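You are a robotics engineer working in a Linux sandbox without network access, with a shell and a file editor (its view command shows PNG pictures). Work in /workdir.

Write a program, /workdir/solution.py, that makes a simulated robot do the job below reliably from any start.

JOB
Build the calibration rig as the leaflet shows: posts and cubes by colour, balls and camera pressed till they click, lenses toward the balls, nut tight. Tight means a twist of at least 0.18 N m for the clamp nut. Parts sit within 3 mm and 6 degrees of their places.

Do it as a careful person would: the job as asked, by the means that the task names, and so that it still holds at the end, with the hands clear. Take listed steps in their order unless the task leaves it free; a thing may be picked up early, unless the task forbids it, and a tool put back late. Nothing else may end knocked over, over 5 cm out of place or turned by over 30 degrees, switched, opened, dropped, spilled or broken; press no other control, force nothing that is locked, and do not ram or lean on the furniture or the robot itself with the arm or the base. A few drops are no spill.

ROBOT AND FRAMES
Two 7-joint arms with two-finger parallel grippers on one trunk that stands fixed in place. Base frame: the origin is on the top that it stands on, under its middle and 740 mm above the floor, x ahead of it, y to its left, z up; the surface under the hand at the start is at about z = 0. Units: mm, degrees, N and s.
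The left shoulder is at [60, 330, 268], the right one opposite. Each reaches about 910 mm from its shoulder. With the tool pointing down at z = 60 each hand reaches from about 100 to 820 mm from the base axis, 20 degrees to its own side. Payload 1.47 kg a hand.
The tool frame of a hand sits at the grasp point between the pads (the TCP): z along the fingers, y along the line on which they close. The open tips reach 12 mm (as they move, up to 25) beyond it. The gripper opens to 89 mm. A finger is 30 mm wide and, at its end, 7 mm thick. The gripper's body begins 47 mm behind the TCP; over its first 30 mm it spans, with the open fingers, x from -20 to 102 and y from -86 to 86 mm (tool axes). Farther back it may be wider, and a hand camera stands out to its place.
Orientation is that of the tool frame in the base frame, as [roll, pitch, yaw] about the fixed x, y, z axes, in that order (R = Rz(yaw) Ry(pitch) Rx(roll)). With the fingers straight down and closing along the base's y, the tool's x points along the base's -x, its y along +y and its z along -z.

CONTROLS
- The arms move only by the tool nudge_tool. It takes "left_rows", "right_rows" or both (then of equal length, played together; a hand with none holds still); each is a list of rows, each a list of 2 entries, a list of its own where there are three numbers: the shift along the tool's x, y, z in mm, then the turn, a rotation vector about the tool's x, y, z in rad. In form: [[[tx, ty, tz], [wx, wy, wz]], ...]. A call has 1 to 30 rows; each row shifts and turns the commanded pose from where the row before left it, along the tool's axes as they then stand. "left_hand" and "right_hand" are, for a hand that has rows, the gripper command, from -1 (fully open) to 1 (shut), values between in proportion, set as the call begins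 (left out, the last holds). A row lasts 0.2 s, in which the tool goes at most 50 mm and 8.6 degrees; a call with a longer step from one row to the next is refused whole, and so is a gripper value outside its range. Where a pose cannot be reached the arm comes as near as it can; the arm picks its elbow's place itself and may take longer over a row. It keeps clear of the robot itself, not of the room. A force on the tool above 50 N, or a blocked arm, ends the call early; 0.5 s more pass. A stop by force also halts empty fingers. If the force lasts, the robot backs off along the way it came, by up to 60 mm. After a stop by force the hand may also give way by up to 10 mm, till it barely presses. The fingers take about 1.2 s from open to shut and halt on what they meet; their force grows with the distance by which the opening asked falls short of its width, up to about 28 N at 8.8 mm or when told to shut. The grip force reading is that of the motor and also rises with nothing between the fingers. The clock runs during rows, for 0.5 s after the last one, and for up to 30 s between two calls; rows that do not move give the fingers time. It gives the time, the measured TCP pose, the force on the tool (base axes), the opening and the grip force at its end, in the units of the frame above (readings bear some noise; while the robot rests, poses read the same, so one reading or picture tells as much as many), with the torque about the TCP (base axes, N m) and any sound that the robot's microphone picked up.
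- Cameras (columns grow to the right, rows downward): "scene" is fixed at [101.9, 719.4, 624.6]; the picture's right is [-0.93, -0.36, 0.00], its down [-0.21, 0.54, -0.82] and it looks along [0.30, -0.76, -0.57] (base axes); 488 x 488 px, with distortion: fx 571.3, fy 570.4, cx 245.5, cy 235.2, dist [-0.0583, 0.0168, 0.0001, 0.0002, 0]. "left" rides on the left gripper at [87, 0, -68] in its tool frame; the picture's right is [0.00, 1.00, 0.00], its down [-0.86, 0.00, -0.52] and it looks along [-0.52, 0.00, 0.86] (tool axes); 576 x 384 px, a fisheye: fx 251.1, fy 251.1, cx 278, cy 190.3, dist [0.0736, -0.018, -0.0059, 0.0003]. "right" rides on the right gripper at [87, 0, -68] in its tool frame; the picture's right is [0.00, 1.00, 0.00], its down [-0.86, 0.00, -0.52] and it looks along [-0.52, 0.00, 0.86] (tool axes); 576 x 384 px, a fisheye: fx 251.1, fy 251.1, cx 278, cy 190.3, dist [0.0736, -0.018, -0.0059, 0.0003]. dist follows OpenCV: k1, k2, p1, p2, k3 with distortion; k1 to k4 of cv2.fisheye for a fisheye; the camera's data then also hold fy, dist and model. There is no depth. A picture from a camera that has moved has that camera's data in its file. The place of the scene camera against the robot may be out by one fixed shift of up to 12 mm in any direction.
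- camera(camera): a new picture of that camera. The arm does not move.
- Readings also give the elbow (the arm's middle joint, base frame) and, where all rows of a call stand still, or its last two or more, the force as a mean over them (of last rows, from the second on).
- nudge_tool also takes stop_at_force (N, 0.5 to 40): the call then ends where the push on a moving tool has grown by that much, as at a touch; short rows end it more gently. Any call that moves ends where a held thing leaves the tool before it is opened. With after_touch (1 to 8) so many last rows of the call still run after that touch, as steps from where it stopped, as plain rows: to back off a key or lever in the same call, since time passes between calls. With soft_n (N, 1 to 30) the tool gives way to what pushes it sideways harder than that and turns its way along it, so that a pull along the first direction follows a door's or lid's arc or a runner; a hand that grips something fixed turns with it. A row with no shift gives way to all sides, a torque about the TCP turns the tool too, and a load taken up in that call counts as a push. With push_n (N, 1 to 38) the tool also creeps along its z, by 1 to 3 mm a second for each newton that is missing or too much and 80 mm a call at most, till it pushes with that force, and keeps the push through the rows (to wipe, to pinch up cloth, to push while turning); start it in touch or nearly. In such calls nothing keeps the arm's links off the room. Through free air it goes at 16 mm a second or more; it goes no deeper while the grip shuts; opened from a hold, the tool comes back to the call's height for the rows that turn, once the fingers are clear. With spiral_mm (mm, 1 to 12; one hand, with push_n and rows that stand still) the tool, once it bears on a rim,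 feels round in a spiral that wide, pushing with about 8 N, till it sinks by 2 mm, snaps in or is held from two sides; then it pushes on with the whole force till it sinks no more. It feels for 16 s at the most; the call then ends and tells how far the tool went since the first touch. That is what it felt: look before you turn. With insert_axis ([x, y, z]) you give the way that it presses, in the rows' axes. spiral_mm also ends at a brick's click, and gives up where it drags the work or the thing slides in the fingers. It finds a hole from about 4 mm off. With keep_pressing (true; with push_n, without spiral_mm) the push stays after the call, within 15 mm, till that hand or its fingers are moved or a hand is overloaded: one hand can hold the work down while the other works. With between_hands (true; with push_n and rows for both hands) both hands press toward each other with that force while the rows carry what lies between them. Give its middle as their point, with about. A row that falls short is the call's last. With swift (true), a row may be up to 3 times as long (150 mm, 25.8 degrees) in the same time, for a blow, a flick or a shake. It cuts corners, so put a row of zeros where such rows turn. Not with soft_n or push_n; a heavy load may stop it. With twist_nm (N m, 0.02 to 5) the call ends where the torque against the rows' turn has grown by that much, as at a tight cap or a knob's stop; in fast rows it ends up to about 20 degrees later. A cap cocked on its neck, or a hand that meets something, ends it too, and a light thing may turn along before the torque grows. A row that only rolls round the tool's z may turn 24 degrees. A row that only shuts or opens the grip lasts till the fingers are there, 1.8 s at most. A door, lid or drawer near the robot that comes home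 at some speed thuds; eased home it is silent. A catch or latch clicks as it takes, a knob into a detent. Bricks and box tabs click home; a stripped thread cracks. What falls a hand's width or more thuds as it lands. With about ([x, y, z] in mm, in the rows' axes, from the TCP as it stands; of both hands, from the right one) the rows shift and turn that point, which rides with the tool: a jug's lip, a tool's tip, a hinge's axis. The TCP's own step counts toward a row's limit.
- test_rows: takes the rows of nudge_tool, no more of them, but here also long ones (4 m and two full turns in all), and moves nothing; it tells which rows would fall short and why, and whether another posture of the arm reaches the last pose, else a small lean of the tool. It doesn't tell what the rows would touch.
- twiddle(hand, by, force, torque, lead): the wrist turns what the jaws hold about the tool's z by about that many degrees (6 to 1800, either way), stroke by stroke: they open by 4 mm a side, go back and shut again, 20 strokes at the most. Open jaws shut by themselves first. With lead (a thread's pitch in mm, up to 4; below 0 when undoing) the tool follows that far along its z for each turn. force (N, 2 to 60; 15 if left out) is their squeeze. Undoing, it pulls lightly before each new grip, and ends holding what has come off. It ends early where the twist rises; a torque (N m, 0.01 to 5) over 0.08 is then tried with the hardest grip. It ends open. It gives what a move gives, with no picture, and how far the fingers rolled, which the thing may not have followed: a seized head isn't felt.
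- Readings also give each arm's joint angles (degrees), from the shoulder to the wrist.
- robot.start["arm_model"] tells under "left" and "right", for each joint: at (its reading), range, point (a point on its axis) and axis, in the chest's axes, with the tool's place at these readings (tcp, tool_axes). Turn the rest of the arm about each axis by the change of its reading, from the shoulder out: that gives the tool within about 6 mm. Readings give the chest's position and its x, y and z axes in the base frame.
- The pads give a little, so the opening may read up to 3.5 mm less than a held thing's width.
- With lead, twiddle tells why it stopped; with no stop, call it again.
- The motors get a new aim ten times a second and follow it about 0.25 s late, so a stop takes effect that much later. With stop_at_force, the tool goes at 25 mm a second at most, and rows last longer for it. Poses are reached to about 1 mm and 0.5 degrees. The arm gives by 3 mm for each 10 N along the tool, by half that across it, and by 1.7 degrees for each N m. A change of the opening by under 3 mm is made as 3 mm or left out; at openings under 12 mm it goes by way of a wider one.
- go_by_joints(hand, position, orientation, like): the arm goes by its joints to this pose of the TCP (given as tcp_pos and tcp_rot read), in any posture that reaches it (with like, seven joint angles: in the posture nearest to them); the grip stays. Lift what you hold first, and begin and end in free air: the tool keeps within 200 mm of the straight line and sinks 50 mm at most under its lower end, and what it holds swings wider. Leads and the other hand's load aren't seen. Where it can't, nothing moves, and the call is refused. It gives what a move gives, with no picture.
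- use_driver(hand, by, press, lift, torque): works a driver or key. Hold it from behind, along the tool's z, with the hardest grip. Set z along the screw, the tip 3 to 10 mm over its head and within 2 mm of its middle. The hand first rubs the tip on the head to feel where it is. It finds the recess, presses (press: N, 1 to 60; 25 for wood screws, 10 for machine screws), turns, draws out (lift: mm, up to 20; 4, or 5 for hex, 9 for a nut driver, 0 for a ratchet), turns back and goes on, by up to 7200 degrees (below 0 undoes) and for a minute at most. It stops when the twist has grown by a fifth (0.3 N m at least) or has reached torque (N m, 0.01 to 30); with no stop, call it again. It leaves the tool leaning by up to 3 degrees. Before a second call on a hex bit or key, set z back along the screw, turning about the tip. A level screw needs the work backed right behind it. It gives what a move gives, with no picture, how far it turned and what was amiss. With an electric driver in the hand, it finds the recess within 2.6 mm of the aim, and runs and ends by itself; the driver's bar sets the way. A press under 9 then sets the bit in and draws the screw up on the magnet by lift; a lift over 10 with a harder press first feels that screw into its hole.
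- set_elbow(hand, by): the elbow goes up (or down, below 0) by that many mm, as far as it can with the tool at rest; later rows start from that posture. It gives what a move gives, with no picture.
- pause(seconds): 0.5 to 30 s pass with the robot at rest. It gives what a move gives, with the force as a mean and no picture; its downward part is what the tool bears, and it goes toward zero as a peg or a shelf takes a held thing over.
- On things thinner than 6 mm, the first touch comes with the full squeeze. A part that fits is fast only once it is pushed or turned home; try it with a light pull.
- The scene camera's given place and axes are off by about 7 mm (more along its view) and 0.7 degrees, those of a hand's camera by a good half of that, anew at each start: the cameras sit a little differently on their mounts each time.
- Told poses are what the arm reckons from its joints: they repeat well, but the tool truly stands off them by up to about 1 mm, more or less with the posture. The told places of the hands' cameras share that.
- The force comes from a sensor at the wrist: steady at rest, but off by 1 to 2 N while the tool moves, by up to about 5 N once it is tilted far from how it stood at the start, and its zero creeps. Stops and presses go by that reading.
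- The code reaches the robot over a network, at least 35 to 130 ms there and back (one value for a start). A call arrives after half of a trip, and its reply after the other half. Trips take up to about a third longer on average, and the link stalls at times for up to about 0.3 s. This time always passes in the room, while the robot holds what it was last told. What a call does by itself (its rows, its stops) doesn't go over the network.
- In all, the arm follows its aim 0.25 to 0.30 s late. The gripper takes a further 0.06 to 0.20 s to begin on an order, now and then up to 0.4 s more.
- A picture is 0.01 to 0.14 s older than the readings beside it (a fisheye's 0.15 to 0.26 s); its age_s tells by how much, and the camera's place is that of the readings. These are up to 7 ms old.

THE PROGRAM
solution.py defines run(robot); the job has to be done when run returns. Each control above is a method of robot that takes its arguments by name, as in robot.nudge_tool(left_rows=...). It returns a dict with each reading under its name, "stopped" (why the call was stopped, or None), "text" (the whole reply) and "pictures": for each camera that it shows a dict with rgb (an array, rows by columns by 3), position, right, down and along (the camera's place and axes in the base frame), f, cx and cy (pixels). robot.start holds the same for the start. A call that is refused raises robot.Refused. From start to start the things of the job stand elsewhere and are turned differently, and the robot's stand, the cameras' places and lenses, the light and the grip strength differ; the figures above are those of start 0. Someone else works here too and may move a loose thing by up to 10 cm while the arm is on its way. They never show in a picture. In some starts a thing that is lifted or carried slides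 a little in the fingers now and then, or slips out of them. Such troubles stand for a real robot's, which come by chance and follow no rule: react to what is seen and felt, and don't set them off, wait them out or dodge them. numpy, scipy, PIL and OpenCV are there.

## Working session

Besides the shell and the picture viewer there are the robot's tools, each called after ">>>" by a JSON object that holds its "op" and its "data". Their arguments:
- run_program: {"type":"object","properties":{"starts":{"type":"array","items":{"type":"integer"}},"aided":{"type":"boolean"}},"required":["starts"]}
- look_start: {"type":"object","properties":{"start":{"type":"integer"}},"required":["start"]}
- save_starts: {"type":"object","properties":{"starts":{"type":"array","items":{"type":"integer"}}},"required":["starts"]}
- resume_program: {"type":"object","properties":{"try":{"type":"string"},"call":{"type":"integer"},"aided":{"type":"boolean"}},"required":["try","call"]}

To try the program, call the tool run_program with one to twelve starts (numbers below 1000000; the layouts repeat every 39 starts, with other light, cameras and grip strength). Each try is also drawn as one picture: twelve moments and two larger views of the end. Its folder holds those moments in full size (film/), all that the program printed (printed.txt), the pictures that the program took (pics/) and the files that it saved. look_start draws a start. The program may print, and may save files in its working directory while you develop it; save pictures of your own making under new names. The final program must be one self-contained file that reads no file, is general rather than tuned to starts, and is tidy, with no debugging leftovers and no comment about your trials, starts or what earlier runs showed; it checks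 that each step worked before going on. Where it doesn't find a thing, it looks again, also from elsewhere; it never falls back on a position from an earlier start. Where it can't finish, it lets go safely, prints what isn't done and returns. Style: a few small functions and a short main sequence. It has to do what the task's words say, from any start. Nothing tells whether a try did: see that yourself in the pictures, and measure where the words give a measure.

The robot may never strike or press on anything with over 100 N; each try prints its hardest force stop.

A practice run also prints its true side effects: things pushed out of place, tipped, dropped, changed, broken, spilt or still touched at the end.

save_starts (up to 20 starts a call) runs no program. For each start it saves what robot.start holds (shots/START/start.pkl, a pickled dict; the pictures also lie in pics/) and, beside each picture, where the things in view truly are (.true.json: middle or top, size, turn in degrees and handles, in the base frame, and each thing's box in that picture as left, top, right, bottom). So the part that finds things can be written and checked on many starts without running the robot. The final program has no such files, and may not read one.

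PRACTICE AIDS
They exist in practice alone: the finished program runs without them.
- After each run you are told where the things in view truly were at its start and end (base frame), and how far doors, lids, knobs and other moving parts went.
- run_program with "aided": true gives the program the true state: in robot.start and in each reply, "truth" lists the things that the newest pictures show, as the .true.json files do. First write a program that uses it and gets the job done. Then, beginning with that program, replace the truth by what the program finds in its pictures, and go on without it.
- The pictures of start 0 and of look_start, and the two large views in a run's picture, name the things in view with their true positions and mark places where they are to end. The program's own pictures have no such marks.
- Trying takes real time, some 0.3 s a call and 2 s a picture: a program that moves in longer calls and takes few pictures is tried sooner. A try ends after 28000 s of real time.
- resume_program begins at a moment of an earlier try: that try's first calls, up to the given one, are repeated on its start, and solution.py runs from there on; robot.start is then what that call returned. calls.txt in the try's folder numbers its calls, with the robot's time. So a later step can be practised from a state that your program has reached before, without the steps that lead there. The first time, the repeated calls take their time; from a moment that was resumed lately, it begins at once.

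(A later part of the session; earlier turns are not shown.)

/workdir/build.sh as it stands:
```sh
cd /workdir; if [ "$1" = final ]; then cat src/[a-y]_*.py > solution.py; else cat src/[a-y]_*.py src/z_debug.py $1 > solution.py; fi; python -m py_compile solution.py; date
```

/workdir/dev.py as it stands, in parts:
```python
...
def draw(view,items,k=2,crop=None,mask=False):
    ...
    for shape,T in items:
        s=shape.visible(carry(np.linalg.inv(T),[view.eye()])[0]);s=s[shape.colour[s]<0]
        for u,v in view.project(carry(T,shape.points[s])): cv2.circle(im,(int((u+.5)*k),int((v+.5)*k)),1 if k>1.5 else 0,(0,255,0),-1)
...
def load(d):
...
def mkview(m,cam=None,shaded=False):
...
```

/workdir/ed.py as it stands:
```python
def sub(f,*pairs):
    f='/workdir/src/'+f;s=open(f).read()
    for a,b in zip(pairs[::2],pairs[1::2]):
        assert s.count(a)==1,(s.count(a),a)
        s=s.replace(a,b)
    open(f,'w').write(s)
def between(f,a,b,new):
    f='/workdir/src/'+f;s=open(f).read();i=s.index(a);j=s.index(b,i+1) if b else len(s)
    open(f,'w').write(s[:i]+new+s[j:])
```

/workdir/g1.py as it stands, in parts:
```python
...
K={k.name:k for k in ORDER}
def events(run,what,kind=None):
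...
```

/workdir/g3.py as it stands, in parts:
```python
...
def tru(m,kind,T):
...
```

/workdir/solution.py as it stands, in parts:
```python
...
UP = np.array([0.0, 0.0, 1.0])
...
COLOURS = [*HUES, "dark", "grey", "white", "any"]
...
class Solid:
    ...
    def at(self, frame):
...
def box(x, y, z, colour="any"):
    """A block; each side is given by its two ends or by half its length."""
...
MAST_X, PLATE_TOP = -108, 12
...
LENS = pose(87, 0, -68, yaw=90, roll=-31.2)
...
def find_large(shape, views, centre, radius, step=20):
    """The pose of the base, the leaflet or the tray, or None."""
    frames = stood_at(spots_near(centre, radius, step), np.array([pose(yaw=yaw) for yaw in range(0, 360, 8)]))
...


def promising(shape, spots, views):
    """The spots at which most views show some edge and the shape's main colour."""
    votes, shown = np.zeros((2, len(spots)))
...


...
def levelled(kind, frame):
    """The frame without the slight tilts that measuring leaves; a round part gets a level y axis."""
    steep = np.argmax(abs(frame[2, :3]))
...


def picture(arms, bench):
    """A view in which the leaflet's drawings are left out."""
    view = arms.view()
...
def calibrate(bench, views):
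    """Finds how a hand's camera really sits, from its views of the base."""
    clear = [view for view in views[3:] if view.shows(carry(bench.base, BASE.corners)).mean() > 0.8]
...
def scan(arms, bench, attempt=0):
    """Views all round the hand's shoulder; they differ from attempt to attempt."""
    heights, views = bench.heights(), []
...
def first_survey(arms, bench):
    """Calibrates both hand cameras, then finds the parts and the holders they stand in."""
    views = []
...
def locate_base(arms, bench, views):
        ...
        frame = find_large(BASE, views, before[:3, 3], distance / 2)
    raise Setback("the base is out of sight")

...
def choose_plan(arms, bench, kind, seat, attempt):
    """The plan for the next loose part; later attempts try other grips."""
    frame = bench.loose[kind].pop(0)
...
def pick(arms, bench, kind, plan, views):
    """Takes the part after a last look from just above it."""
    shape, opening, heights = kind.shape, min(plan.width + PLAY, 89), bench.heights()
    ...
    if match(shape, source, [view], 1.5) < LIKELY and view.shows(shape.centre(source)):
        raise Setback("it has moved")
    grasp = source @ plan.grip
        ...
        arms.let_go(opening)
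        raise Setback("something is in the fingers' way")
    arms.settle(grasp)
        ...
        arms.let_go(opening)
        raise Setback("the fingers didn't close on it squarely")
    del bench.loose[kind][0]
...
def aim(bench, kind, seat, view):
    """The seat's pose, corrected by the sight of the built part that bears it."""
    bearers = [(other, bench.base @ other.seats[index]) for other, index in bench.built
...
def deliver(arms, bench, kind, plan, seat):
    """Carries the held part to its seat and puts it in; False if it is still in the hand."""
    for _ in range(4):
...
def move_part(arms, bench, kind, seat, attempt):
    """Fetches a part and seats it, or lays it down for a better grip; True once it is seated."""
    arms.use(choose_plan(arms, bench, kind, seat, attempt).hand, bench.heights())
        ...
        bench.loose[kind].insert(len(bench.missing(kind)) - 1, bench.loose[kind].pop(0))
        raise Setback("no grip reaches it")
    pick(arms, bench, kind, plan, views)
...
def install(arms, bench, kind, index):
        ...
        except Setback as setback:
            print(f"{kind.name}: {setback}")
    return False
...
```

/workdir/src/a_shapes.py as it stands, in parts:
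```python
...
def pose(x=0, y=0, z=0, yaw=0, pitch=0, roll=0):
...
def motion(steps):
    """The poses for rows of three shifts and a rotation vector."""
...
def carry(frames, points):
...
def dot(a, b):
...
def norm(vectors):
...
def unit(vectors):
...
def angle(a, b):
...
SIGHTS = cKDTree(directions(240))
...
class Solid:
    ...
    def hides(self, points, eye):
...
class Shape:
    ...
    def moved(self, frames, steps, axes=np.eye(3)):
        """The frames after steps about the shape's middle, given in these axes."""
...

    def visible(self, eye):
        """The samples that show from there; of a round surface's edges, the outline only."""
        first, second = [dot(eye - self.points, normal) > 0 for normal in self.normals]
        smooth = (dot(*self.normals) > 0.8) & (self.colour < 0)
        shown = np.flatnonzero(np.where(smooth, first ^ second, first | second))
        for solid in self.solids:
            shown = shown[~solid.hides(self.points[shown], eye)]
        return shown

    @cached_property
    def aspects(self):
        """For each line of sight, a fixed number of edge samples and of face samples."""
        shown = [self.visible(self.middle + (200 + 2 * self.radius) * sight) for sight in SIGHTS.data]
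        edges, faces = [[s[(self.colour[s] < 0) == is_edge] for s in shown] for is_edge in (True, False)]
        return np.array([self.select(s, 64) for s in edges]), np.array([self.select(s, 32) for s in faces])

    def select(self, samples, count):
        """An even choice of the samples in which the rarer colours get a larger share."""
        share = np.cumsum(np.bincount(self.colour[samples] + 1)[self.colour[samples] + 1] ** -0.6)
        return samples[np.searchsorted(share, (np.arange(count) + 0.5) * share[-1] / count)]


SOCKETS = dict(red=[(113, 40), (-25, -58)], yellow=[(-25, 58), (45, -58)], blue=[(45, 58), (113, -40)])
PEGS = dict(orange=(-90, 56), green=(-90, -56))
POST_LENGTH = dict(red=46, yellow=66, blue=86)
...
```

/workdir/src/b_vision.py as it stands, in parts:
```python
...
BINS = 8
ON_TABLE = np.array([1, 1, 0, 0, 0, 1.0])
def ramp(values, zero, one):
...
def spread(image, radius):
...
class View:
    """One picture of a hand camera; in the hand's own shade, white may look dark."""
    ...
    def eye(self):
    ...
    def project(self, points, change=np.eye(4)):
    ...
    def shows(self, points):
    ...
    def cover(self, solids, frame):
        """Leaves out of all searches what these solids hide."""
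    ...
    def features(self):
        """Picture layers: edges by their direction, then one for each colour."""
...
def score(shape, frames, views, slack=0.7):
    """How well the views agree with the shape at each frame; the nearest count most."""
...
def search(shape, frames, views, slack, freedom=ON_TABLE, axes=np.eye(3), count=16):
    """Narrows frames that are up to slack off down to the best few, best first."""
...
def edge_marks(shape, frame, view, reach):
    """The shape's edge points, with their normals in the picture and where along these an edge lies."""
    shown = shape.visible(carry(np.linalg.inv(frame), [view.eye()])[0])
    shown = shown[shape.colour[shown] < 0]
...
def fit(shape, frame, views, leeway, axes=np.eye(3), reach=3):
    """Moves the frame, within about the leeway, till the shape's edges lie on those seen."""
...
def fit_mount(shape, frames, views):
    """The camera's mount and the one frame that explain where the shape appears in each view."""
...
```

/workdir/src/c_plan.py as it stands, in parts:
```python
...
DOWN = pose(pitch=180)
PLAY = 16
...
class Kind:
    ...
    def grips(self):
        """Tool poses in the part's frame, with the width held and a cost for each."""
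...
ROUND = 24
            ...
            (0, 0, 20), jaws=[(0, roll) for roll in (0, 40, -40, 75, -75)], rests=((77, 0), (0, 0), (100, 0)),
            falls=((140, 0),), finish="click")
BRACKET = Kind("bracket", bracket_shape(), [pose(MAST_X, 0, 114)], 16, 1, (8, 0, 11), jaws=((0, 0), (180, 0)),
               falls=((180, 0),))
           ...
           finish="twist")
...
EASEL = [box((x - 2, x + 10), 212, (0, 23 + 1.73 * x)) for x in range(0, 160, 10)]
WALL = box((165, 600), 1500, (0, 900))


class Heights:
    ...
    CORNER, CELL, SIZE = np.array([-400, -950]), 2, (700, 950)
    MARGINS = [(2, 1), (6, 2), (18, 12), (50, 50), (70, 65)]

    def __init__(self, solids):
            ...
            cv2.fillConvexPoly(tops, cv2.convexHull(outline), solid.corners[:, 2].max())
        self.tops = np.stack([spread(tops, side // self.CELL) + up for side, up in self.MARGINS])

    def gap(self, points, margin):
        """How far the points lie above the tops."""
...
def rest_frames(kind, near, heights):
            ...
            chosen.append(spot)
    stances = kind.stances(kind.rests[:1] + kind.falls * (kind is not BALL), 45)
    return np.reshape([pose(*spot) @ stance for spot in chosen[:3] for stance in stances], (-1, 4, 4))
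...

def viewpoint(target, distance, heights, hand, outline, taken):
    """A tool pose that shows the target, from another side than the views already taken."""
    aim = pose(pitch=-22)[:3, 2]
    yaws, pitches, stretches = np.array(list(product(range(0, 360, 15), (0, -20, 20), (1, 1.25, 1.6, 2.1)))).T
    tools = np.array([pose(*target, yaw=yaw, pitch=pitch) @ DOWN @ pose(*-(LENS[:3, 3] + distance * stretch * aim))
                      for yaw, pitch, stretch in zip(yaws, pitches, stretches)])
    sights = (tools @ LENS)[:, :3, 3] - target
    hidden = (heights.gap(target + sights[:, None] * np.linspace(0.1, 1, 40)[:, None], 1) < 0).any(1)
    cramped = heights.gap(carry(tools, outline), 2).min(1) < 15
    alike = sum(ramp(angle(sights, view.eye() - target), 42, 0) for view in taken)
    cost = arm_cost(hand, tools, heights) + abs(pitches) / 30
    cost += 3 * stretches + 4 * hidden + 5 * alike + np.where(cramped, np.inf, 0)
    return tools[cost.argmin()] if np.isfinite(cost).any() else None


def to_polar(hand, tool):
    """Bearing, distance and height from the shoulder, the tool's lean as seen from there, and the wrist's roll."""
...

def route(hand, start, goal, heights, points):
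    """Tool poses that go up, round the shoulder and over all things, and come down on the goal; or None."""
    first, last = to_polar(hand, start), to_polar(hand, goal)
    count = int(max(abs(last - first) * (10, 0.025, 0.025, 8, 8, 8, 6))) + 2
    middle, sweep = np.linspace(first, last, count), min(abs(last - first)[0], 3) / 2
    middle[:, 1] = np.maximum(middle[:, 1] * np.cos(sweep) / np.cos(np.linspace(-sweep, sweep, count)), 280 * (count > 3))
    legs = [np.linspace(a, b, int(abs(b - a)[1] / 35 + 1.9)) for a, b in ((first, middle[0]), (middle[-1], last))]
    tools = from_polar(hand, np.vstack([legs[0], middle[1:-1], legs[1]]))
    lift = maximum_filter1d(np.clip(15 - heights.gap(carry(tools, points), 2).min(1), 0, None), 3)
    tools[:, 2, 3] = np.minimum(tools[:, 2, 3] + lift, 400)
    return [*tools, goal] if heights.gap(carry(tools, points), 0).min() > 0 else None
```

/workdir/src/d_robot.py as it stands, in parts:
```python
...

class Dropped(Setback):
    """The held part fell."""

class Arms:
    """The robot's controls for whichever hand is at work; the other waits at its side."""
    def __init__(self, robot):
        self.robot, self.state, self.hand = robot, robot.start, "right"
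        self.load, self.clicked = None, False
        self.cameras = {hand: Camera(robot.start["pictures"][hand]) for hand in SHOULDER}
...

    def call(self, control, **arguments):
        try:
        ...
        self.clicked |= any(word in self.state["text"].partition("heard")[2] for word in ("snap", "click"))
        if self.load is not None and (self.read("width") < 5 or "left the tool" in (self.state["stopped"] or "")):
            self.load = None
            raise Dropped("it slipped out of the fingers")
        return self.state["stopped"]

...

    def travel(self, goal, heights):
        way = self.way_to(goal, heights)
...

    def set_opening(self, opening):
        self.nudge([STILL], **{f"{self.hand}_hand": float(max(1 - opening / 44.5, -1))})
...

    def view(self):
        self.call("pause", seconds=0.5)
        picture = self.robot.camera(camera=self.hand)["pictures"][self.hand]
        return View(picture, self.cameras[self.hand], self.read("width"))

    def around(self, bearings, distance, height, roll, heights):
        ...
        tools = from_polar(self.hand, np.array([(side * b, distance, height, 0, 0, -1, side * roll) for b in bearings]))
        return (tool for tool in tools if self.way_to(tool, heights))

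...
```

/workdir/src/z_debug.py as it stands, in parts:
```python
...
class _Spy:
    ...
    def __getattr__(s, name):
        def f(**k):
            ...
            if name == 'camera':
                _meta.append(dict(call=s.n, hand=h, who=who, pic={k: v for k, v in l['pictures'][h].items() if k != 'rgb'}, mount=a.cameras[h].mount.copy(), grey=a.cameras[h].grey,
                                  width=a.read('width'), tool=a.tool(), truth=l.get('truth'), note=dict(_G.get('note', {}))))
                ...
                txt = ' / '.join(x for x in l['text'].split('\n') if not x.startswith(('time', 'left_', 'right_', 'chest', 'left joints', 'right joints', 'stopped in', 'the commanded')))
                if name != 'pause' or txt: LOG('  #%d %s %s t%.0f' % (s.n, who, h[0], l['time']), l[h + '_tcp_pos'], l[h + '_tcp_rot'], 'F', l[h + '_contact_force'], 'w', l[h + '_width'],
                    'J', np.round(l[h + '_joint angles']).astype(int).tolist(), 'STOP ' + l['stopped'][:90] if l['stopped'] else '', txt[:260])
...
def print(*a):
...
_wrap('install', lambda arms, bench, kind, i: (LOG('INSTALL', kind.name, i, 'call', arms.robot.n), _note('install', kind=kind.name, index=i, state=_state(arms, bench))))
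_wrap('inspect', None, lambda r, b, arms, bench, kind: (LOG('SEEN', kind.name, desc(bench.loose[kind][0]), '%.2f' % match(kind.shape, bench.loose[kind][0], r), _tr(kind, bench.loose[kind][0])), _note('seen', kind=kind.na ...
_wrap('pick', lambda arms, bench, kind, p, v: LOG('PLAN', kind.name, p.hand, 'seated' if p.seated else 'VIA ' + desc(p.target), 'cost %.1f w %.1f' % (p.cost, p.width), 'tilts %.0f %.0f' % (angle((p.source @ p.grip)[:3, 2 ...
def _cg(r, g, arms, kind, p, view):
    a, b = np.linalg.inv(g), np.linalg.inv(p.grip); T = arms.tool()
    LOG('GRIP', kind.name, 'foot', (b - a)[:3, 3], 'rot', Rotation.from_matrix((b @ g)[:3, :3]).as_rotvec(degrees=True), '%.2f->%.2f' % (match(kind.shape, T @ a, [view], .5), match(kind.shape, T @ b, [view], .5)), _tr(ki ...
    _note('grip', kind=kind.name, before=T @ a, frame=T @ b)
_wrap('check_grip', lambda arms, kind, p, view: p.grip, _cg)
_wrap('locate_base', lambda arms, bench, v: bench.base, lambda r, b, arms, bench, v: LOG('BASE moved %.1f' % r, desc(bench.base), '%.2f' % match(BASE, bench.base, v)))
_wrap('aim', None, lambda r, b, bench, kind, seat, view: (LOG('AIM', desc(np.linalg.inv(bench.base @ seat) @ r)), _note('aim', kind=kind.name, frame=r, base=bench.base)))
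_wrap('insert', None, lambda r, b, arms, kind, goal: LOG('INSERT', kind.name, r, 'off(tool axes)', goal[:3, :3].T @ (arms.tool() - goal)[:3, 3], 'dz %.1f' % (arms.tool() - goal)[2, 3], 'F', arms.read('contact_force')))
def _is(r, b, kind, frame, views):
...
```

```bash
cd /workdir && python - <<'E'
from ed import *
between('c_plan.py','def viewpoint','def to_polar','''def viewpoint(target, distance, heights, hand, outline, taken):
    """A tool pose that shows the target aslant, from another side than the views already taken."""
    aim = pose(pitch=-25)[:3, 2]
    yaws, pitches, stretches = np.array(list(product(range(0, 360, 15), (0, -16, 20), (1, 1.25, 1.6, 2.1)))).T
    tools = np.array([pose(*target, yaw=yaw, pitch=pitch) @ DOWN @ pose(*-(LENS[:3, 3] + distance * stretch * aim))
                      for yaw, pitch, stretch in zip(yaws, pitches, stretches)])
    sights = (tools @ LENS)[:, :3, 3] - target
    hidden = (heights.gap(target + sights[:, None] * np.linspace(0.25, 1, 40)[:, None], 1) < 0).any(1)
    cramped = heights.gap(carry(tools, outline), CRUISING).min(1) < 0
    alike = sum(ramp(angle(sights, view.eye() - target), 70, 0) for view in taken)
    cost = arm_cost(hand, tools, heights) + abs(angle(sights, UP) - 41) / 20
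    cost += 3 * stretches + 4 * hidden + 5 * alike + np.where(cramped, np.inf, 0)
    return tools[cost.argmin()] if np.isfinite(cost).any() else None


''')
between('c_plan.py','def route',None,'''def route(hand, start, goal, heights, points):
    """Tool poses that go up, round the shoulder and over all things till above the goal; or None."""
    first, last = to_polar(hand, start), to_polar(hand, goal)
    count = int(max(abs(last - first) * (10, 0.025, 0.025, 8, 8, 8, 6))) + 2
    for farthest in (900, 420, 280):
        middle, sweep = np.linspace(first, last, count), min(abs(last - first)[0], 3) / 2
        chord = middle[:, 1] * np.cos(sweep) / np.cos(np.linspace(-sweep, sweep, count))
        middle[:, 1] = np.clip(chord, 280 * (count > 3), farthest)
        legs = [np.linspace(a, b, int(abs(b - a)[1] / 35 + 1.9)) for a, b in ((first, middle[0]), (middle[-1], last))]
        tools = from_polar(hand, np.vstack([legs[0], middle[1:-1], legs[1]]))
        lift = maximum_filter1d(np.clip(-heights.gap(carry(tools, points), CRUISING).min(1), 0, None), 3)
        tools[:, 2, 3] = np.minimum(tools[:, 2, 3] + lift, 380)
        if heights.gap(carry(tools, points), 0 if farthest == 280 else 2).min() > 0:
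            return tools
''')
sub('c_plan.py','MARGINS = [(2, 1), (6, 2), (18, 12), (50, 50), (70, 65)]','MARGINS = [(2, 1), (6, 2), (18, 12), (50, 50), (26, 22)]',
'''for side, up in self.MARGINS])
''','''for side, up in self.MARGINS])
        self.tops[CRUISING] = np.maximum(self.tops[CRUISING], 110)
''','WALL = box((165, 600), 1500, (0, 900))\n','WALL = box((165, 600), 1500, (0, 900))\nCRUISING = 4\n',
'stances = kind.stances(kind.rests[:1] + kind.falls * (kind is not BALL), 45)','stances = kind.stances(kind.rests[:2] if kind is BALL else kind.rests + kind.falls, 45)',
'falls=((140, 0),), finish="click")','falls=((30, 0), (55, 0), (135, 0), (170, 0)), finish="click")')
between('d_robot.py','class Dropped','class Arms','''class Lost(Exception):
    """A part has gone astray near this place."""

    def __init__(self, reason, place):
        super().__init__(reason)
        self.place = place


''')
sub('d_robot.py','self.load, self.clicked = None, False','self.load, self.least_width, self.clicked = None, 0, False',
'''        if self.load is not None and (self.read("width") < 5 or "left the tool" in (self.state["stopped"] or "")):
            self.load = None
            raise Dropped("it slipped out of the fingers")
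''','''        if self.load is not None and (self.read("width") < self.least_width or "left the tool" in str(self.state["stopped"])):
            self.let_go(2 * self.least_width + PLAY)
            raise Lost("it slipped out of the fingers", self.tool()[:3, 3])
''','''    def view(self):''','''    def view(self, shaded):''','self.cameras[self.hand], self.read("width"))','self.cameras[self.hand], self.read("width"), shaded)',
'if self.way_to(tool, heights))','if self.way_to(tool, heights) is not None)')
between('d_robot.py','    def travel','    def set_opening','''    def raise_elbow(self):
        """Takes out the twist that the upper arm gathers, which would let the elbow sink."""
        joints = self.read("joint angles")
        if abs(joints[2]) > 25:
            with suppress(Setback):
                self.call("go_by_joints", hand=self.hand, position=self.read("tcp_pos"), orientation=self.read("tcp_rot"),
                          like=[joints[0] + joints[2] * np.cos(np.radians(joints[1])).item(), joints[1], 0, *joints[3:]])

    def travel(self, goal, heights):
        way = self.way_to(goal, heights)
        if way is None:
            raise Setback("the arm has no free way")
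        for leg in np.array_split([*way, goal], len(way) // 8 + 1):
            stopped = self.move(*leg, step=45 if self.load is None else 25)
            if stopped or norm((self.tool() - leg[-1])[:3, 3]) > 12:
                raise Setback(f"the arm didn't get there: {stopped or 'out of reach'}")
            if (leg[-1] != goal).any():
                self.raise_elbow()

''')
E
cat > src/e_bench.py <<'E'


# ---------------------------------------------------------------- knowing the bench

LIKELY, SURE = 0.12, 0.25
STANDING = np.array([1, 1, 0.5, 0, 0, 1])
LEANING = np.array([1, 1, 1, 0.8, 0.8, 1])
DRAWINGS = [box(210, (10, 300), (-1, 0)).at(pose(z=5, yaw=-90, roll=60))]


class Bench:
    """Where things are: the frames of the loose parts by kind, and the seats that are filled."""

    def __init__(self):
        self.base = self.leaflet = None
        self.fixtures = [box((100, 800), 800, (0, 130))]
        self.loose = {kind: [] for kind in ORDER}
        self.false_leads = {kind: [] for kind in ORDER}
        self.built = []

    def missing(self, kind):
        return [index for index in range(len(kind.seats)) if (kind, index) not in self.built]

    def solids(self):
        parts = [(kind.shape.solids, frame) for kind in ORDER for frame in self.loose[kind]]
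        parts += [(kind.shape.solids, self.base @ kind.seats[index]) for kind, index in self.built]
        parts += [(BASE.solids, self.base), ([*EASEL, WALL], self.leaflet)]
        return TRUNK + ARM_FEET + self.fixtures + [solid.at(frame) for solids, frame in parts for solid in solids]

    def heights(self):
        return Heights(self.solids())

    def spots(self, centre, radius):
        """Places where a further part could lie, on the bench or on something flat."""
        spots = spots_near(centre, radius, 5)
        floor = -1 - self.heights().gap(spots, 0) + 100 * (spots[:, 0] < -80)
        return np.vstack([spots[floor < 22], (spots + floor[:, None] * UP)[(floor > 5) & (floor < 22)]])


def spots_near(centre, radius, step):
    offsets = np.array(list(product(*[np.arange(-radius, radius + 1, step)] * 2, [0])))
    return offsets[norm(offsets) <= radius] + np.multiply(centre, (1.0, 1, 0))


def stood_at(spots, stances):
    frames = np.broadcast_to(stances, (len(spots), *stances.shape[-3:])).copy()
    frames[..., :3, 3] += spots[:, None]
    return frames.reshape(-1, 4, 4)


def match(shape, frame, views, slack=1.0):
    return score(shape, frame[None], views, slack)[0]


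def find_large(shape, views, centre, radius, step=20, freedom=ON_TABLE):
    """The pose of the base, the leaflet or the tray, or None."""
    frames = stood_at(spots_near(centre, radius, step), np.array([pose(yaw=yaw) for yaw in range(0, 360, 8)]))
    if shape is LEAFLET:
        frames = frames[angle(frames[:, :3, 0], frames[:, :3, 3]) < 60]
    frame = search(shape, frames, views, step / 2, freedom, count=32)[0]
    return fit(shape, frame, views, 2 * freedom) if match(shape, frame, views, 2) > 0.2 else None


def promising(shape, spots, views):
    """The spots at which most views show some edge and the shape's main colour."""
    votes, shown = np.zeros((2, len(spots)))
    for view in views:
        colour = spread(view.features[BINS + COLOURS.index(shape.solids[0].colour)], 8)
        cue = (colour > 110) & (cv2.blur(view.features[:BINS].max(0), (25, 25)) > 6)
        cells = view.cells(view.project(spots + 15 * UP))
        weight = view.open[cells] / norm(spots - view.eye()) ** 4
        votes += weight * cue[cells]
        shown += weight
    return spots[votes > 0.55 * shown]


def find_parts(kind, rests, spots, views, count, freedom, centre):
    """The frames near these spots that match the part, the best and nearest to the centre first."""
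    shape, stances = kind.shape, kind.stances(rests)
    if len(spots) > 100:
        spots = promising(shape, spots, views)
    if len(spots) > 80 * count:
        sample = stances[np.random.default_rng(0).integers(len(stances), size=(len(spots), min(len(stances), 6)))]
        merit = score(shape, stood_at(spots, sample), views, 3).reshape(len(spots), -1).max(1)
        spots = spots[np.argsort(-merit)[:80 * count]]
    frames, found = stood_at(spots, stances), []
    scores = score(shape, frames, views, 3)
    while len(found) < count and len(frames):
        near = norm(shape.centre(frames) - shape.centre(frames[scores.argmax()])) < 20
        found.append(search(shape, frames[near], views, 3, freedom, count=12)[0])
        near |= norm(shape.centre(frames) - shape.centre(found[-1])) < 20
        frames, scores = frames[~near], scores[~near]
    found = [frame for frame in found if match(shape, frame, views, 2) > LIKELY]
    return sorted(found, key=lambda frame: (norm(frame[:3, 3] - centre) / 1500) ** 2 - match(shape, frame, views))


def measure(kind, centre, views):
    """The pose of the part that lies at about this place, or None. It has fallen over only if that is plain."""
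    spots = np.vstack([spots_near(centre, 10, 5) + z * UP for z in (0, 6, 12, 17)])
    best, merit = None, 0
    for rests, freedom, doubt in ((kind.rests, STANDING, 0), (kind.rests, LEANING, 0.04), (kind.falls, LEANING, 0.1)):
        for frame in find_parts(kind, rests, spots, views, 1, freedom, centre):
            frame = fit(kind.shape, frame, views, (1, 1, 1, 3, 3, 3))
            if match(kind.shape, frame, views) > max(merit + doubt, SURE):
                best, merit = levelled(kind, frame), match(kind.shape, frame, views) - doubt
    return best


def levelled(kind, frame):
    """The frame without the slight tilts that measuring leaves; a round part gets a level y axis."""
    steep = np.argmax(abs(frame[2, :3]))
    axis = frame[:3, steep] * np.sign(frame[2, steep])
    if angle(axis, UP) < (15 if kind is BALL else 180 / kind.shape.radius) and (steep == 2 or kind.symmetry != ROUND):
        return kind.shape.moved(frame, np.r_[0, 0, 0, unit(np.cross(axis, UP)) * angle(axis, UP)])
    return frame @ pose(yaw=np.degrees(np.arctan2(frame[2, 1], frame[2, 0])) * (kind.symmetry == ROUND))


def picture(arms, bench, shaded=False):
    """A view in which the leaflet's drawings are left out."""
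    view = arms.view(shaded)
    view.cover(DRAWINGS * (not shaded), bench.leaflet)
    return view


def look_at(arms, bench, target, distance, count=1, views=()):
    """These views and so many more of the target."""
    heights, views = bench.heights(), list(views)
    for _ in range(count):
        tool = viewpoint(target, distance, heights, arms.hand, arms.outline(), views)
        if tool is None:
            raise Setback("there is no place to look from")
        arms.travel(tool, heights)
        views.append(picture(arms, bench))
    return views


def get_bearings(arms, bench):
    """Finds the leaflet and the base in the first pictures, turning the wrists for more if need be."""
    views = {hand: View(arms.robot.start["pictures"][hand], arms.cameras[hand], 89) for hand in SHOULDER}
    for hand in [*SHOULDER] * 5:
        if hand not in views:
            arms.hand, place = hand, to_polar(hand, arms.tool(hand))
            turns = np.linspace(0, 1.2 if place[6] < 1.6 else -4.4, 5)
            arms.move(*from_polar(hand, place + turns[:, None] * np.eye(7)[6]))
        view = views.pop(hand, None) or arms.view(False)
        if bench.leaflet is None:
            bench.leaflet = find_large(LEAFLET, [view], (550, 0, 0), 400, freedom=STANDING)
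        if bench.base is None:
            bench.base = find_large(BASE, [view], (350, 0, 0), 350, freedom=STANDING)
        if bench.base is not None and bench.leaflet is not None:
            return
    raise Setback("the base or the leaflet is nowhere to be seen")


def calibrate(bench, views):
    """Finds how a hand's camera really sits, from its views of the base."""
    clear = [view for view in views[3:] if view.shows(carry(bench.base, BASE.corners)).mean() > 0.8]
    for slack, used in ((10, views[:3]), (2, views[:3] + clear)):
        frames = [search(BASE, bench.base[None], [view], slack, np.array([1, 1, 1, 0.05, 0.05, 0.2]))[0] for view in used]
        frames = [fit(BASE, frame, [view], (5, 5, 5, 1, 1, 1), reach=4) for frame, view in zip(frames, used)]
        views[0].camera.mount, bench.base = fit_mount(BASE, frames, used)


def scan(arms, bench, attempt=0):
    """Views all round the hand's shoulder; they differ from attempt to attempt."""
    heights, views = bench.heights(), []
    bearings = sorted(range(-80, 90, 38), reverse=bool(abs(arms.tool()[1, 3]) > 400))
    for tool in arms.around(bearings, (300, 430, 360)[attempt % 3], 270, -90 * (-1) ** attempt, heights):
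        with suppress(Setback):
            arms.travel(tool, heights)
            views.append(picture(arms, bench))
    return views


def find_holders(bench, views):
    """The solids of the mast's stand, of the rack under the posts and of the tray beside it."""
    holders = [(STAND, frame) for frame in bench.loose[MAST]]
    posts = np.array([frame[:3, 3] for kind in POSTS for frame in bench.loose[kind]])
    if len(posts):
        posts = posts[norm(posts - np.median(posts, 0)) <= max(120, norm(posts - np.median(posts, 0)).min())]
        (x, y), sides, yaw = cv2.minAreaRect(posts[:, :2].astype(np.float32))
        holders += [(RACK, pose(x, y, yaw=yaw + 90 * (sides[0] < sides[1]))),
                    (TRAY.solids[:1] + RACK[1:], find_large(TRAY, views, (x, y, 0), 170, 10))]
    return [solid.at(frame) for solids, frame in holders if frame is not None for solid in solids]


def first_survey(arms, bench):
    """Calibrates both hand cameras, then finds the parts and the holders they stand in."""
    views = []
    for _ in SHOULDER:
        arms.use(OTHER[arms.hand], bench.heights())
        own = []
        for x in (-60, 70, 0):
            own = look_at(arms, bench, carry(bench.base, [(x, 0, PLATE_TOP)])[0], 250, views=own)
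        own += scan(arms, bench)
        calibrate(bench, own)
        views += own
    bench.fixtures = [box(135, 80, (0, 30)).at(bench.base)]
    centre = bench.base[:3, 3]
    for kind in ORDER:
        found = find_parts(MAST_IN_STAND if kind is MAST else kind, kind.rests, bench.spots(centre, 750), views,
                           len(kind.seats) + 3, STANDING, centre)
        bench.loose[kind] = found[:len(kind.seats)]
    bench.fixtures = find_holders(bench, views)


def nearer_hand(place):
    """The hand that looks at this place more easily."""
    return min(SHOULDER, key=lambda hand: norm(place - SHOULDER[hand]))


def look_for(arms, bench, kind, place, attempt):
    """Looks for a part, however it may lie: round the place where it was lost, or else all over the bench."""
    if place is None:
        views = scan(arms, bench, attempt)
        arms.use(OTHER[arms.hand], bench.heights())
        views += scan(arms, bench, attempt)
        place, radius = bench.base[:3, 3], 750
    else:
        arms.use(nearer_hand(place), bench.heights())
        views, radius = look_at(arms, bench, place * (1, 1, 0), 260, 3), 230
    spots = bench.spots(place, radius)
    for lead in bench.false_leads[kind][-3:]:
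        spots = spots[norm((spots - lead)[:, :2]) > 10]
    bench.loose[kind][:0] = find_parts(kind, kind.rests + kind.falls, spots, views, 5, LEANING, place)[:1]


def inspect(arms, bench, kind, count):
    """Measures the next loose part from so many sides."""
    centre = kind.shape.centre(bench.loose[kind][0])
    views = look_at(arms, bench, centre, 160, count)
    frame = measure(kind, centre, views)
    if frame is None:
        del bench.loose[kind][0]
        bench.false_leads[kind] += [centre] * (count > 2)
        raise Lost("it isn't where it was seen", centre)
    bench.loose[kind][0] = frame
    return views


def locate_base(arms, bench, views):
    """Updates the base's pose, looking again from elsewhere if these views don't show it where it was."""
    frame = bench.base
    for distance in (260, 350, 450, None):
        if frame is not None:
            frame = fit(BASE, frame, views, 0.4 * ON_TABLE)
            if match(BASE, frame, views) > SURE:
                bench.base = frame
                return
        if distance:
            views = look_at(arms, bench, BASE.centre(bench.base), distance, views=views)[-1:]
            still = match(BASE, bench.base, views, 2) > 0.4
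            frame = bench.base if still else find_large(BASE, views, bench.base[:3, 3], distance / 2)
    raise Setback("the base is out of sight")
E
cat > src/f_job.py <<'E'


# ---------------------------------------------------------------- building

# Offsets at which to feel for a seat, across and along the line on which the fingers close.
PROBES = sorted(((1.8 * i + 0.9 * (j % 2), 1.5 * j) for i in range(-4, 5) for j in range(-2, 3)),
                key=lambda offset: np.hypot(offset[0] / 2, offset[1]))[:25]


def choose_plan(arms, bench, kind, seat, attempt):
    """The plan for the next loose part; later attempts try other grips."""
    frame = bench.loose[kind].pop(0)
    plan = plan_move(kind, frame, bench.base @ seat, bench.heights(), [arms.hand, OTHER[arms.hand]], 0.5 * attempt)
    bench.loose[kind].insert(0, frame)
    return plan


def pick(arms, bench, kind, plan, views):
    """Takes the part after a last look from just above it."""
    shape, opening, heights = kind.shape, plan.width + PLAY, bench.heights()
    arms.use(plan.hand, heights)
    arms.set_opening(opening)
    arms.travel(pose(z=45) @ plan.source @ plan.grip, heights)
    view = picture(arms, bench, shaded=True)
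    source = fit(shape, plan.source, [view] + [other for other in views if other.camera is view.camera], (1, 1, 0.5, 0, 0, 2))
    if match(shape, source, [view], 1.5) < 0.05 and view.shows(carry(source, shape.points)).mean() > 0.7:
        raise Setback("it has moved")
    grasp = source @ plan.grip
    arms.move(pose(z=36) @ grasp)
    arms.move(grasp, stop_at_force=7)
    if arms.above(grasp) > 3:
        arms.let_go(opening)
        raise Setback("something is in the fingers' way")
    arms.settle(grasp)
    arms.set_opening(0)
    if not -3.5 < arms.read("width") - plan.width < 2 and (plan.seated or arms.read("width") < 8):
        arms.let_go(opening)
        raise Setback("the fingers didn't close on it squarely")
    del bench.loose[kind][0]
    arms.load, arms.least_width = carry(np.linalg.inv(plan.grip), shape.points[::8]), 0.55 * arms.read("width")
    arms.move(pose(z=25) @ arms.tool(), step=8)


def check_grip(arms, kind, plan, view):
    """Corrects the plan's grip by where the part shows between the fingers; it may have slid or swung."""
    shape, tool = kind.shape, arms.tool()
    jaw, leeway = tool[:3, 1], np.repeat([0.4, 15 / shape.radius], 3)
    held = fit(shape, tool @ np.linalg.inv(plan.grip), [view], leeway)
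    pivot = carry(held, [kind.hold])[0]
    sideways = unit(np.cross(jaw, view.eye() - pivot))
    shifts, swings = np.array(list(product(np.arange(-8, 8.1, 0.5), [0] if kind is BALL else range(-20, 21)))).T
    slid = pose(*pivot) @ motion(np.hstack([np.outer(shifts, sideways), np.outer(swings, jaw)])) @ pose(*-pivot) @ held
    merit = sum(score(shape, slid, [view], slack) for slack in (0.5, 1)) - 0.02 * abs(shifts) - 0.05 * abs(swings) ** 0.5
    held = fit(shape, slid[merit.argmax()], [view], leeway)
    plan.grip = np.linalg.inv(held) @ tool
    view.cover(shape.solids, held)


def aim(bench, kind, seat, view):
    """The seat's pose, corrected by the sight of the built part that bears it."""
    bearers = [(other, bench.base @ other.seats[index]) for other, index in bench.built
               if (other is BRACKET if kind is CAMERA else norm((other.seats[index] - seat)[:2, 3]) < 1 and kind is not NUT)]
    for other, frame in bearers[:1]:
        seen = fit(other.shape, frame, [view], (0.15, 0.15, 0.05, 0.1, 0.1, 0.4))
        return seen @ np.linalg.inv(frame) @ bench.base @ seat
    return bench.base @ seat


def feel_for_seat(arms, kind, goal):
    """Lowers the part gently at the goal and round it; returns the goal at which it sinks in, or None."""
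    jaw, before = goal[:3, 1] * (1, 1, 0), goal
    for sideways, along in PROBES:
        spot = pose(*(sideways * np.cross(jaw, UP) + along * jaw)) @ goal
        arms.move(*[pose(z=kind.depth + 6) @ place for place in (before, spot)], pose(z=kind.depth + 3) @ spot, step=6)
        arms.move(pose(z=kind.depth - 5) @ spot, step=0.7, stop_at_force=2)
        if arms.clicked or arms.above(goal) < max(kind.depth - 3, 0.6 * kind.depth):
            return spot
        before = spot


def press(arms, goal, force, lowest):
    """Pushes toward the goal and beyond in small steps, up to a click, this force or the lowest height."""
    for _ in range(20):
        if arms.clicked or arms.read("contact_force")[2] > force or arms.above(goal) < lowest:
            break
        arms.move(pose(z=arms.above(goal) - 2.4) @ goal, step=1.3)


def screw_home(arms, goal):
    arms.load = None
    for _ in range(6):
        stopped = arms.call("twiddle", hand=arms.hand, by=1800, lead=1, torque=0.25, force=15)
        if stopped:
            return "torque" in stopped and arms.above(goal) < 3
    return False


def insert(arms, kind, goal):
    """Puts the part into its seat by feel; True if it went home."""
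    arms.clicked = False
    arms.settle(pose(z=kind.depth + 6) @ goal)
    spot = feel_for_seat(arms, kind, goal)
    if spot is None:
        return False
    if kind is NUT:
        return screw_home(arms, spot)
    if kind.finish == "click":
        press(arms, spot, 36, -3)
        return arms.clicked
    arms.move(pose(z=-4) @ spot, step=2, stop_at_force=6)
    if arms.above(goal) > 2:
        arms.nudge([STILL] * 2, push_n=15, spiral_mm=3, insert_axis=(-arms.tool()[2, :3]).tolist())
    return arms.above(goal) < 3.5


def deliver(arms, bench, kind, plan, seat):
    """Carries the held part to its seat and puts it in; False if it is still in the hand."""
    for look in range(3):
        heights = bench.heights()
        target = best_target(kind, plan, (bench.base @ seat)[None], heights)
        if target is None:
            break
        turned = np.linalg.inv(bench.base) @ target
        arms.travel(pose(z=kind.depth + 14) @ target @ plan.grip, heights)
        view = picture(arms, bench, shaded=True)
        check_grip(arms, kind, plan, view)
        if look == 0:
            locate_base(arms, bench, [view])
        goal = aim(bench, kind, turned, view) @ plan.grip
        if norm((arms.tool() - pose(z=kind.depth + 14) @ goal)[:3, 3]) < 6 and angle(arms.tool()[:3, 2], goal[:3, 2]) < 4:
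            if insert(arms, kind, goal):
                return True
            arms.move(pose(z=kind.depth + 6) @ arms.tool(), step=6)
            break
    return False


def lay_down(arms, bench, kind, plan):
    """Sets the held part down on a bare place, or else where it was."""
    heights, target = bench.heights(), plan.target
    if plan.seated:
        target = best_target(kind, plan, rest_frames(kind, arms.tool()[:3, 3], heights), heights)
    target = plan.source if target is None else target
    arms.travel(pose(z=30) @ target @ plan.grip, heights)
    arms.move(pose(z=-2) @ target @ plan.grip, step=2.5, stop_at_force=3)
    bench.loose[kind].insert(0, target)
    arms.let_go(plan.width + PLAY)


def is_seated(kind, frame, views):
    seen = fit(kind.shape, frame, views, (0.5, 0.5, 0.5, 1, 1, 1), reach=4)
    return match(kind.shape, seen, views) > LIKELY and norm(kind.shape.centre(seen) - kind.shape.centre(frame)) < 4


def confirm(arms, bench, kind, seat):
    """Makes sure that the part shows in its seat, from where the hand is or else from two sides."""
    if not is_seated(kind, bench.base @ seat, [picture(arms, bench, shaded=True)]):
        centre = kind.shape.centre(bench.base @ seat)
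        views = look_at(arms, bench, centre, 160, 2)
        locate_base(arms, bench, views)
        if not is_seated(kind, bench.base @ seat, views):
            raise Lost("it didn't stay in its seat", centre)


def move_part(arms, bench, kind, seat, attempt):
    """Fetches a part and seats it, or lays it down for a better grip; True once it is seated."""
    plan = choose_plan(arms, bench, kind, seat, attempt)
    arms.use(plan.hand if np.isfinite(plan.cost) else nearer_hand(plan.source[:3, 3]), bench.heights())
    views = inspect(arms, bench, kind, 3 if attempt else 2)
    plan = choose_plan(arms, bench, kind, seat, attempt)
    if not np.isfinite(plan.cost):
        bench.loose[kind].append(bench.loose[kind].pop(0))
        raise Setback("no grip reaches it")
    pick(arms, bench, kind, plan, views)
    try:
        if plan.seated and deliver(arms, bench, kind, plan, seat):
            arms.let_go(plan.width + PLAY)
            confirm(arms, bench, kind, seat)
            return True
    finally:
        if arms.load is not None:
            lay_down(arms, bench, kind, plan)
    return False


def install(arms, bench, kind, index):
    """Fills one seat, trying anew after each setback."""
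    lost_at = None
    for attempt in range(12):
        place, lost_at = lost_at, None
        try:
            if place is not None or not bench.loose[kind]:
                look_for(arms, bench, kind, place, attempt)
            if bench.loose[kind] and move_part(arms, bench, kind, kind.seats[index], attempt):
                return bench.built.append((kind, index))
        except Lost as lost:
            print(f"{kind.name}: {lost}")
            lost_at = lost.place if attempt % 4 < 3 else None
        except Setback as setback:
            print(f"{kind.name}: {setback}")
    raise Setback(f"the {kind.name} didn't go in")


def run(robot):
    arms, bench = Arms(robot), Bench()
    try:
        get_bearings(arms, bench)
        first_survey(arms, bench)
        for kind in ORDER:
            for index in bench.missing(kind):
                install(arms, bench, kind, index)
        print("Done: the rig is built.")
    except Setback as setback:
        print(f"Not done ({setback}):", ", ".join(kind.name for kind in ORDER if bench.missing(kind)))
    arms.move(pose(z=max(260 - arms.tool()[2, 3], 0)) @ arms.tool())
E
python - <<'E'
import sys; sys.path.insert(0,'/workdir')
from ed import *
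sub('d_robot.py','''    def call(self, control''','''    def above(self, tool):
        return self.read("tcp_pos")[2] - tool[2, 3]

    def call(self, control''')
sub('e_bench.py','''            arms.hand, place = hand, to_polar(hand, arms.tool(hand))
''','''            arms.hand = hand
            place = to_polar(hand, arms.tool())
''')
sub('z_debug.py',"lambda r, b, arms, bench, kind: (LOG('SEEN'","lambda r, b, arms, bench, kind, n: (LOG('SEEN'",
"LOG('BASE moved %.1f' % r, desc(bench.base), '%.2f' % match(BASE, bench.base, v))","LOG('BASE moved', (bench.base - b)[:2, 3], desc(bench.base), '%.2f' % match(BASE, bench.base, v))",
"    a, b = np.linalg.inv(g), np.linalg.inv(p.grip); T = arms.tool()\n","    a, b = np.linalg.inv(g), np.linalg.inv(p.grip); T = arms.tool(); view = View(view.picture, view.camera, arms.read('width'), True)\n",
"_wrap('insert', None,","""_wrap('feel_for_seat', lambda arms, kind, goal: arms.robot.n, lambda r, b, arms, kind, goal: LOG('FELT', kind.name, 'probes', (arms.robot.n - b) // 2, None if r is None else np.round(PROBES[(arms.robot.n - b) // 2 - 1], 1), 'h %.1f' % arms.above(goal)))
_wrap('insert', None,""")
E
sh build.sh; cat > g5.py <<'E'
from g3 import *
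import collections
for run in sys.argv[2:]:
    M=load(run);out=[]
    for e,m in events(run,'seen',sys.argv[1])[:int(__import__('os').environ.get('N',14))]:
        k=K[e['kind']];V=[mkview(M[e['pic']-i]) for i in (0,1)];c=k.shape.centre(e['frame']);t0=time.time()
        F=measure(k,c,V)
        if F is None: out.append('%d None'%e['pic']);continue
        d,t=tru(m,k.name,F)
        out.append('%d:%.2f t%.0f/%s'%(e['pic'],match(k.shape,F,V),angle(F[:3,2],UP),t and t['tilt'])+(' z%.1f'%F[2,3] if not t else ''))
    print(run[9:],'; '.join(out),'%.1fs'%(time.time()-t0))
E
export OMP_NUM_THREADS=1; (python g5.py cube 015_start0 015_start3 015_start18 > tmp/o1 &  N=5 python g5.py camera 015_start0 015_start3 015_start18; N=4 python g5.py nut 015_start3; N=30 python g5.py ball 015_start0; wait; cat tmp/o1)
```

```text
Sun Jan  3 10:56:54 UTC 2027
0 330:0.44 t0/None z-1.2; 339:0.47 t90/None z12.3 0.4s
3 372:0.47 t0/None z-0.6; 377:0.29 t0/None z-1.0; 384:0.28 t0/None z-1.2; 391:0.42 t0/None z-0.5; 398:0.48 t0/None z0.1 0.5s
18 358:0.55 t0/None z-0.2; 365:0.53 t0/None z-0.5; 372:0.33 t0/None z-0.9; 379:0.58 t0/None z-0.5; 386:0.57 t0/None z-0.2 0.4s
3 240:0.66 t0/None z0.5; 251:0.63 t0/None z0.6; 262:0.67 t0/None z0.2; 273:0.60 t0/None z0.7 0.3s
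0 131:0.55 t77/77; 138:0.55 t75/77; 143:0.65 t77/None z7.5; 148:0.65 t76/None z7.2; 156:0.65 t73/None z5.7; 164:0.59 t153/None z29.9; 167:0.61 t74/76; 170:0.62 t75/76; 173:0.62 t75/76; 176:0.69 t75/76; 184:0.69 t76/76; 191:0.66 t76/77; 196:0.55 t76/77; 201:0.61 t0/0; 208:0.63 t65/63; 215:0.58 t0/62; 218:0.63 t0/59; 221:0.59 t0/60; 228:0.57 t99/98; 231:0.69 t75/76; 238:0.67 t77/76; 241:0.69 t76/76; 252:0.66 t75/76; 260:0.67 t75/76; 271:0.71 t74/76 0.5s
0 22:0.54 t90/0; 26:0.55 t90/0; 33:0.54 t90/90; 38:0.53 t90/0; 41:0.67 t85/0; 43:0.05 t90/0; 45:0.41 t90/0; 47:0.20 t90/0; 49:0.47 t90/0; 70:0.26 t90/0; 73:0.49 t90/0; 84:0.58 t86/0 0.2s
3 45:0.58 t90/0; 48:0.50 t90/0; 51:0.32 t90/0; 54:0.54 t90/0; 57 None; 60:0.16 t90/0; 63:0.55 t90/0; 66:0.53 t90/0; 77:0.64 t90/90; 80:0.44 t90/90; 83:0.39 t0/0; 86:0.20 t90/0; 101:0.53 t90/0; 104:0.54 t90/0 0.2s
18 22:0.54 t90/0; 33:0.60 t90/90; 36:0.53 t90/90; 43:0.56 t90/90; 54:0.63 t90/90; 59:0.59 t90/90; 70:0.56 t90/90; 81:0.56 t90/90; 84:0.56 t90/90; 95:0.58 t90/90; 98:0.57 t90/90; 101:0.53 t90/0; 104:0.56 t90/0; 109:0.30 t90/0 0.2s
```

```bash
cd /workdir && python - <<'E'
from ed import *
between('a_shapes.py','    def visible','SOCKETS =','''    def visible(self, eye):
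        """The samples that show well from there, and how squarely; of a round surface's edges, the outline only."""
        first, second = [dot(unit(eye - self.points), normal) for normal in self.normals]
        smooth = (dot(*self.normals) > 0.8) & (self.colour < 0)
        facing = np.where(smooth, first * second < 0, np.maximum(first, second))
        shown = np.flatnonzero(facing > 0.15)
        for solid in self.solids:
            shown = shown[~solid.hides(self.points[shown], eye)]
        return shown, facing[shown]

    @cached_property
    def aspects(self):
        """For each line of sight, a fixed number of edge samples and of face samples."""
        shown = [self.visible(self.middle + (140 + 2 * self.radius) * sight) for sight in SIGHTS.data]
        return [np.array([self.select(samples, facing * ((self.colour[samples] < 0) == edges), count) for samples, facing in shown])
                for edges, count in ((True, 64), (False, 32))]

    def select(self, samples, weights, count):
        """An even choice of the samples in which the rarer colours get a larger share."""
        share = np.cumsum(weights * np.bincount(self.colour[samples] + 1)[self.colour[samples] + 1] ** -0.6)
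        return samples[np.searchsorted(share, (np.arange(count) + 0.5) * share[-1] / count)]


''')
sub('b_vision.py','shown = shape.visible(carry(np.linalg.inv(frame), [view.eye()])[0])','shown, _ = shape.visible(carry(np.linalg.inv(frame), [view.eye()])[0])')
E
sed -i 's/\[view.eye()\])\[0\]);s=s/[view.eye()])[0])[0];s=s/' dev.py
export OMP_NUM_THREADS=1; (python g5.py cube 015_start0 015_start3 015_start18 > tmp/o1 &  N=5 python g5.py camera 015_start0 015_start3 015_start18;  wait; cat tmp/o1)
```

```text
0 330:0.54 t0/None z-1.1; 339:0.56 t90/None z11.1 0.4s
3 372:0.45 t0/None z-0.6; 377:0.40 t0/None z-1.0; 384:0.33 t0/None z-1.2; 391:0.54 t0/None z-0.1; 398:0.58 t0/None z0.1 0.4s
18 358:0.59 t0/None z0.3; 365:0.59 t0/None z-0.7; 372:0.36 t0/None z-0.9; 379:0.60 t0/None z-0.6; 386:0.59 t0/None z-0.4 0.4s
0 22:0.65 t0/0; 26:0.59 t0/0; 33:0.67 t0/90; 38:0.63 t0/0; 41:0.29 t0/0; 43:0.59 t0/0; 45:0.33 t0/0; 47:0.60 t0/0; 49:0.67 t0/0; 70:0.59 t0/0; 73:0.58 t0/0; 84:0.65 t90/0 0.2s
3 45:0.67 t0/0; 48:0.40 t0/0; 51:0.65 t0/0; 54:0.63 t0/0; 57:0.62 t0/0; 60:0.54 t0/0; 63:0.66 t90/0; 66:0.68 t0/0; 77:0.71 t0/90; 80:0.60 t0/90; 83:0.69 t0/0; 86:0.52 t0/0; 101:0.64 t0/0; 104:0.62 t0/0 0.2s
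18 22:0.66 t0/0; 33:0.68 t0/90; 36:0.71 t0/90; 43:0.68 t0/90; 54:0.72 t0/90; 59:0.72 t0/90; 70:0.68 t0/90; 81:0.70 t0/90; 84:0.70 t0/90; 95:0.69 t0/90; 98:0.64 t0/90; 101:0.69 t0/0; 104:0.43 t0/0; 109:0.70 t0/0 0.2s
```

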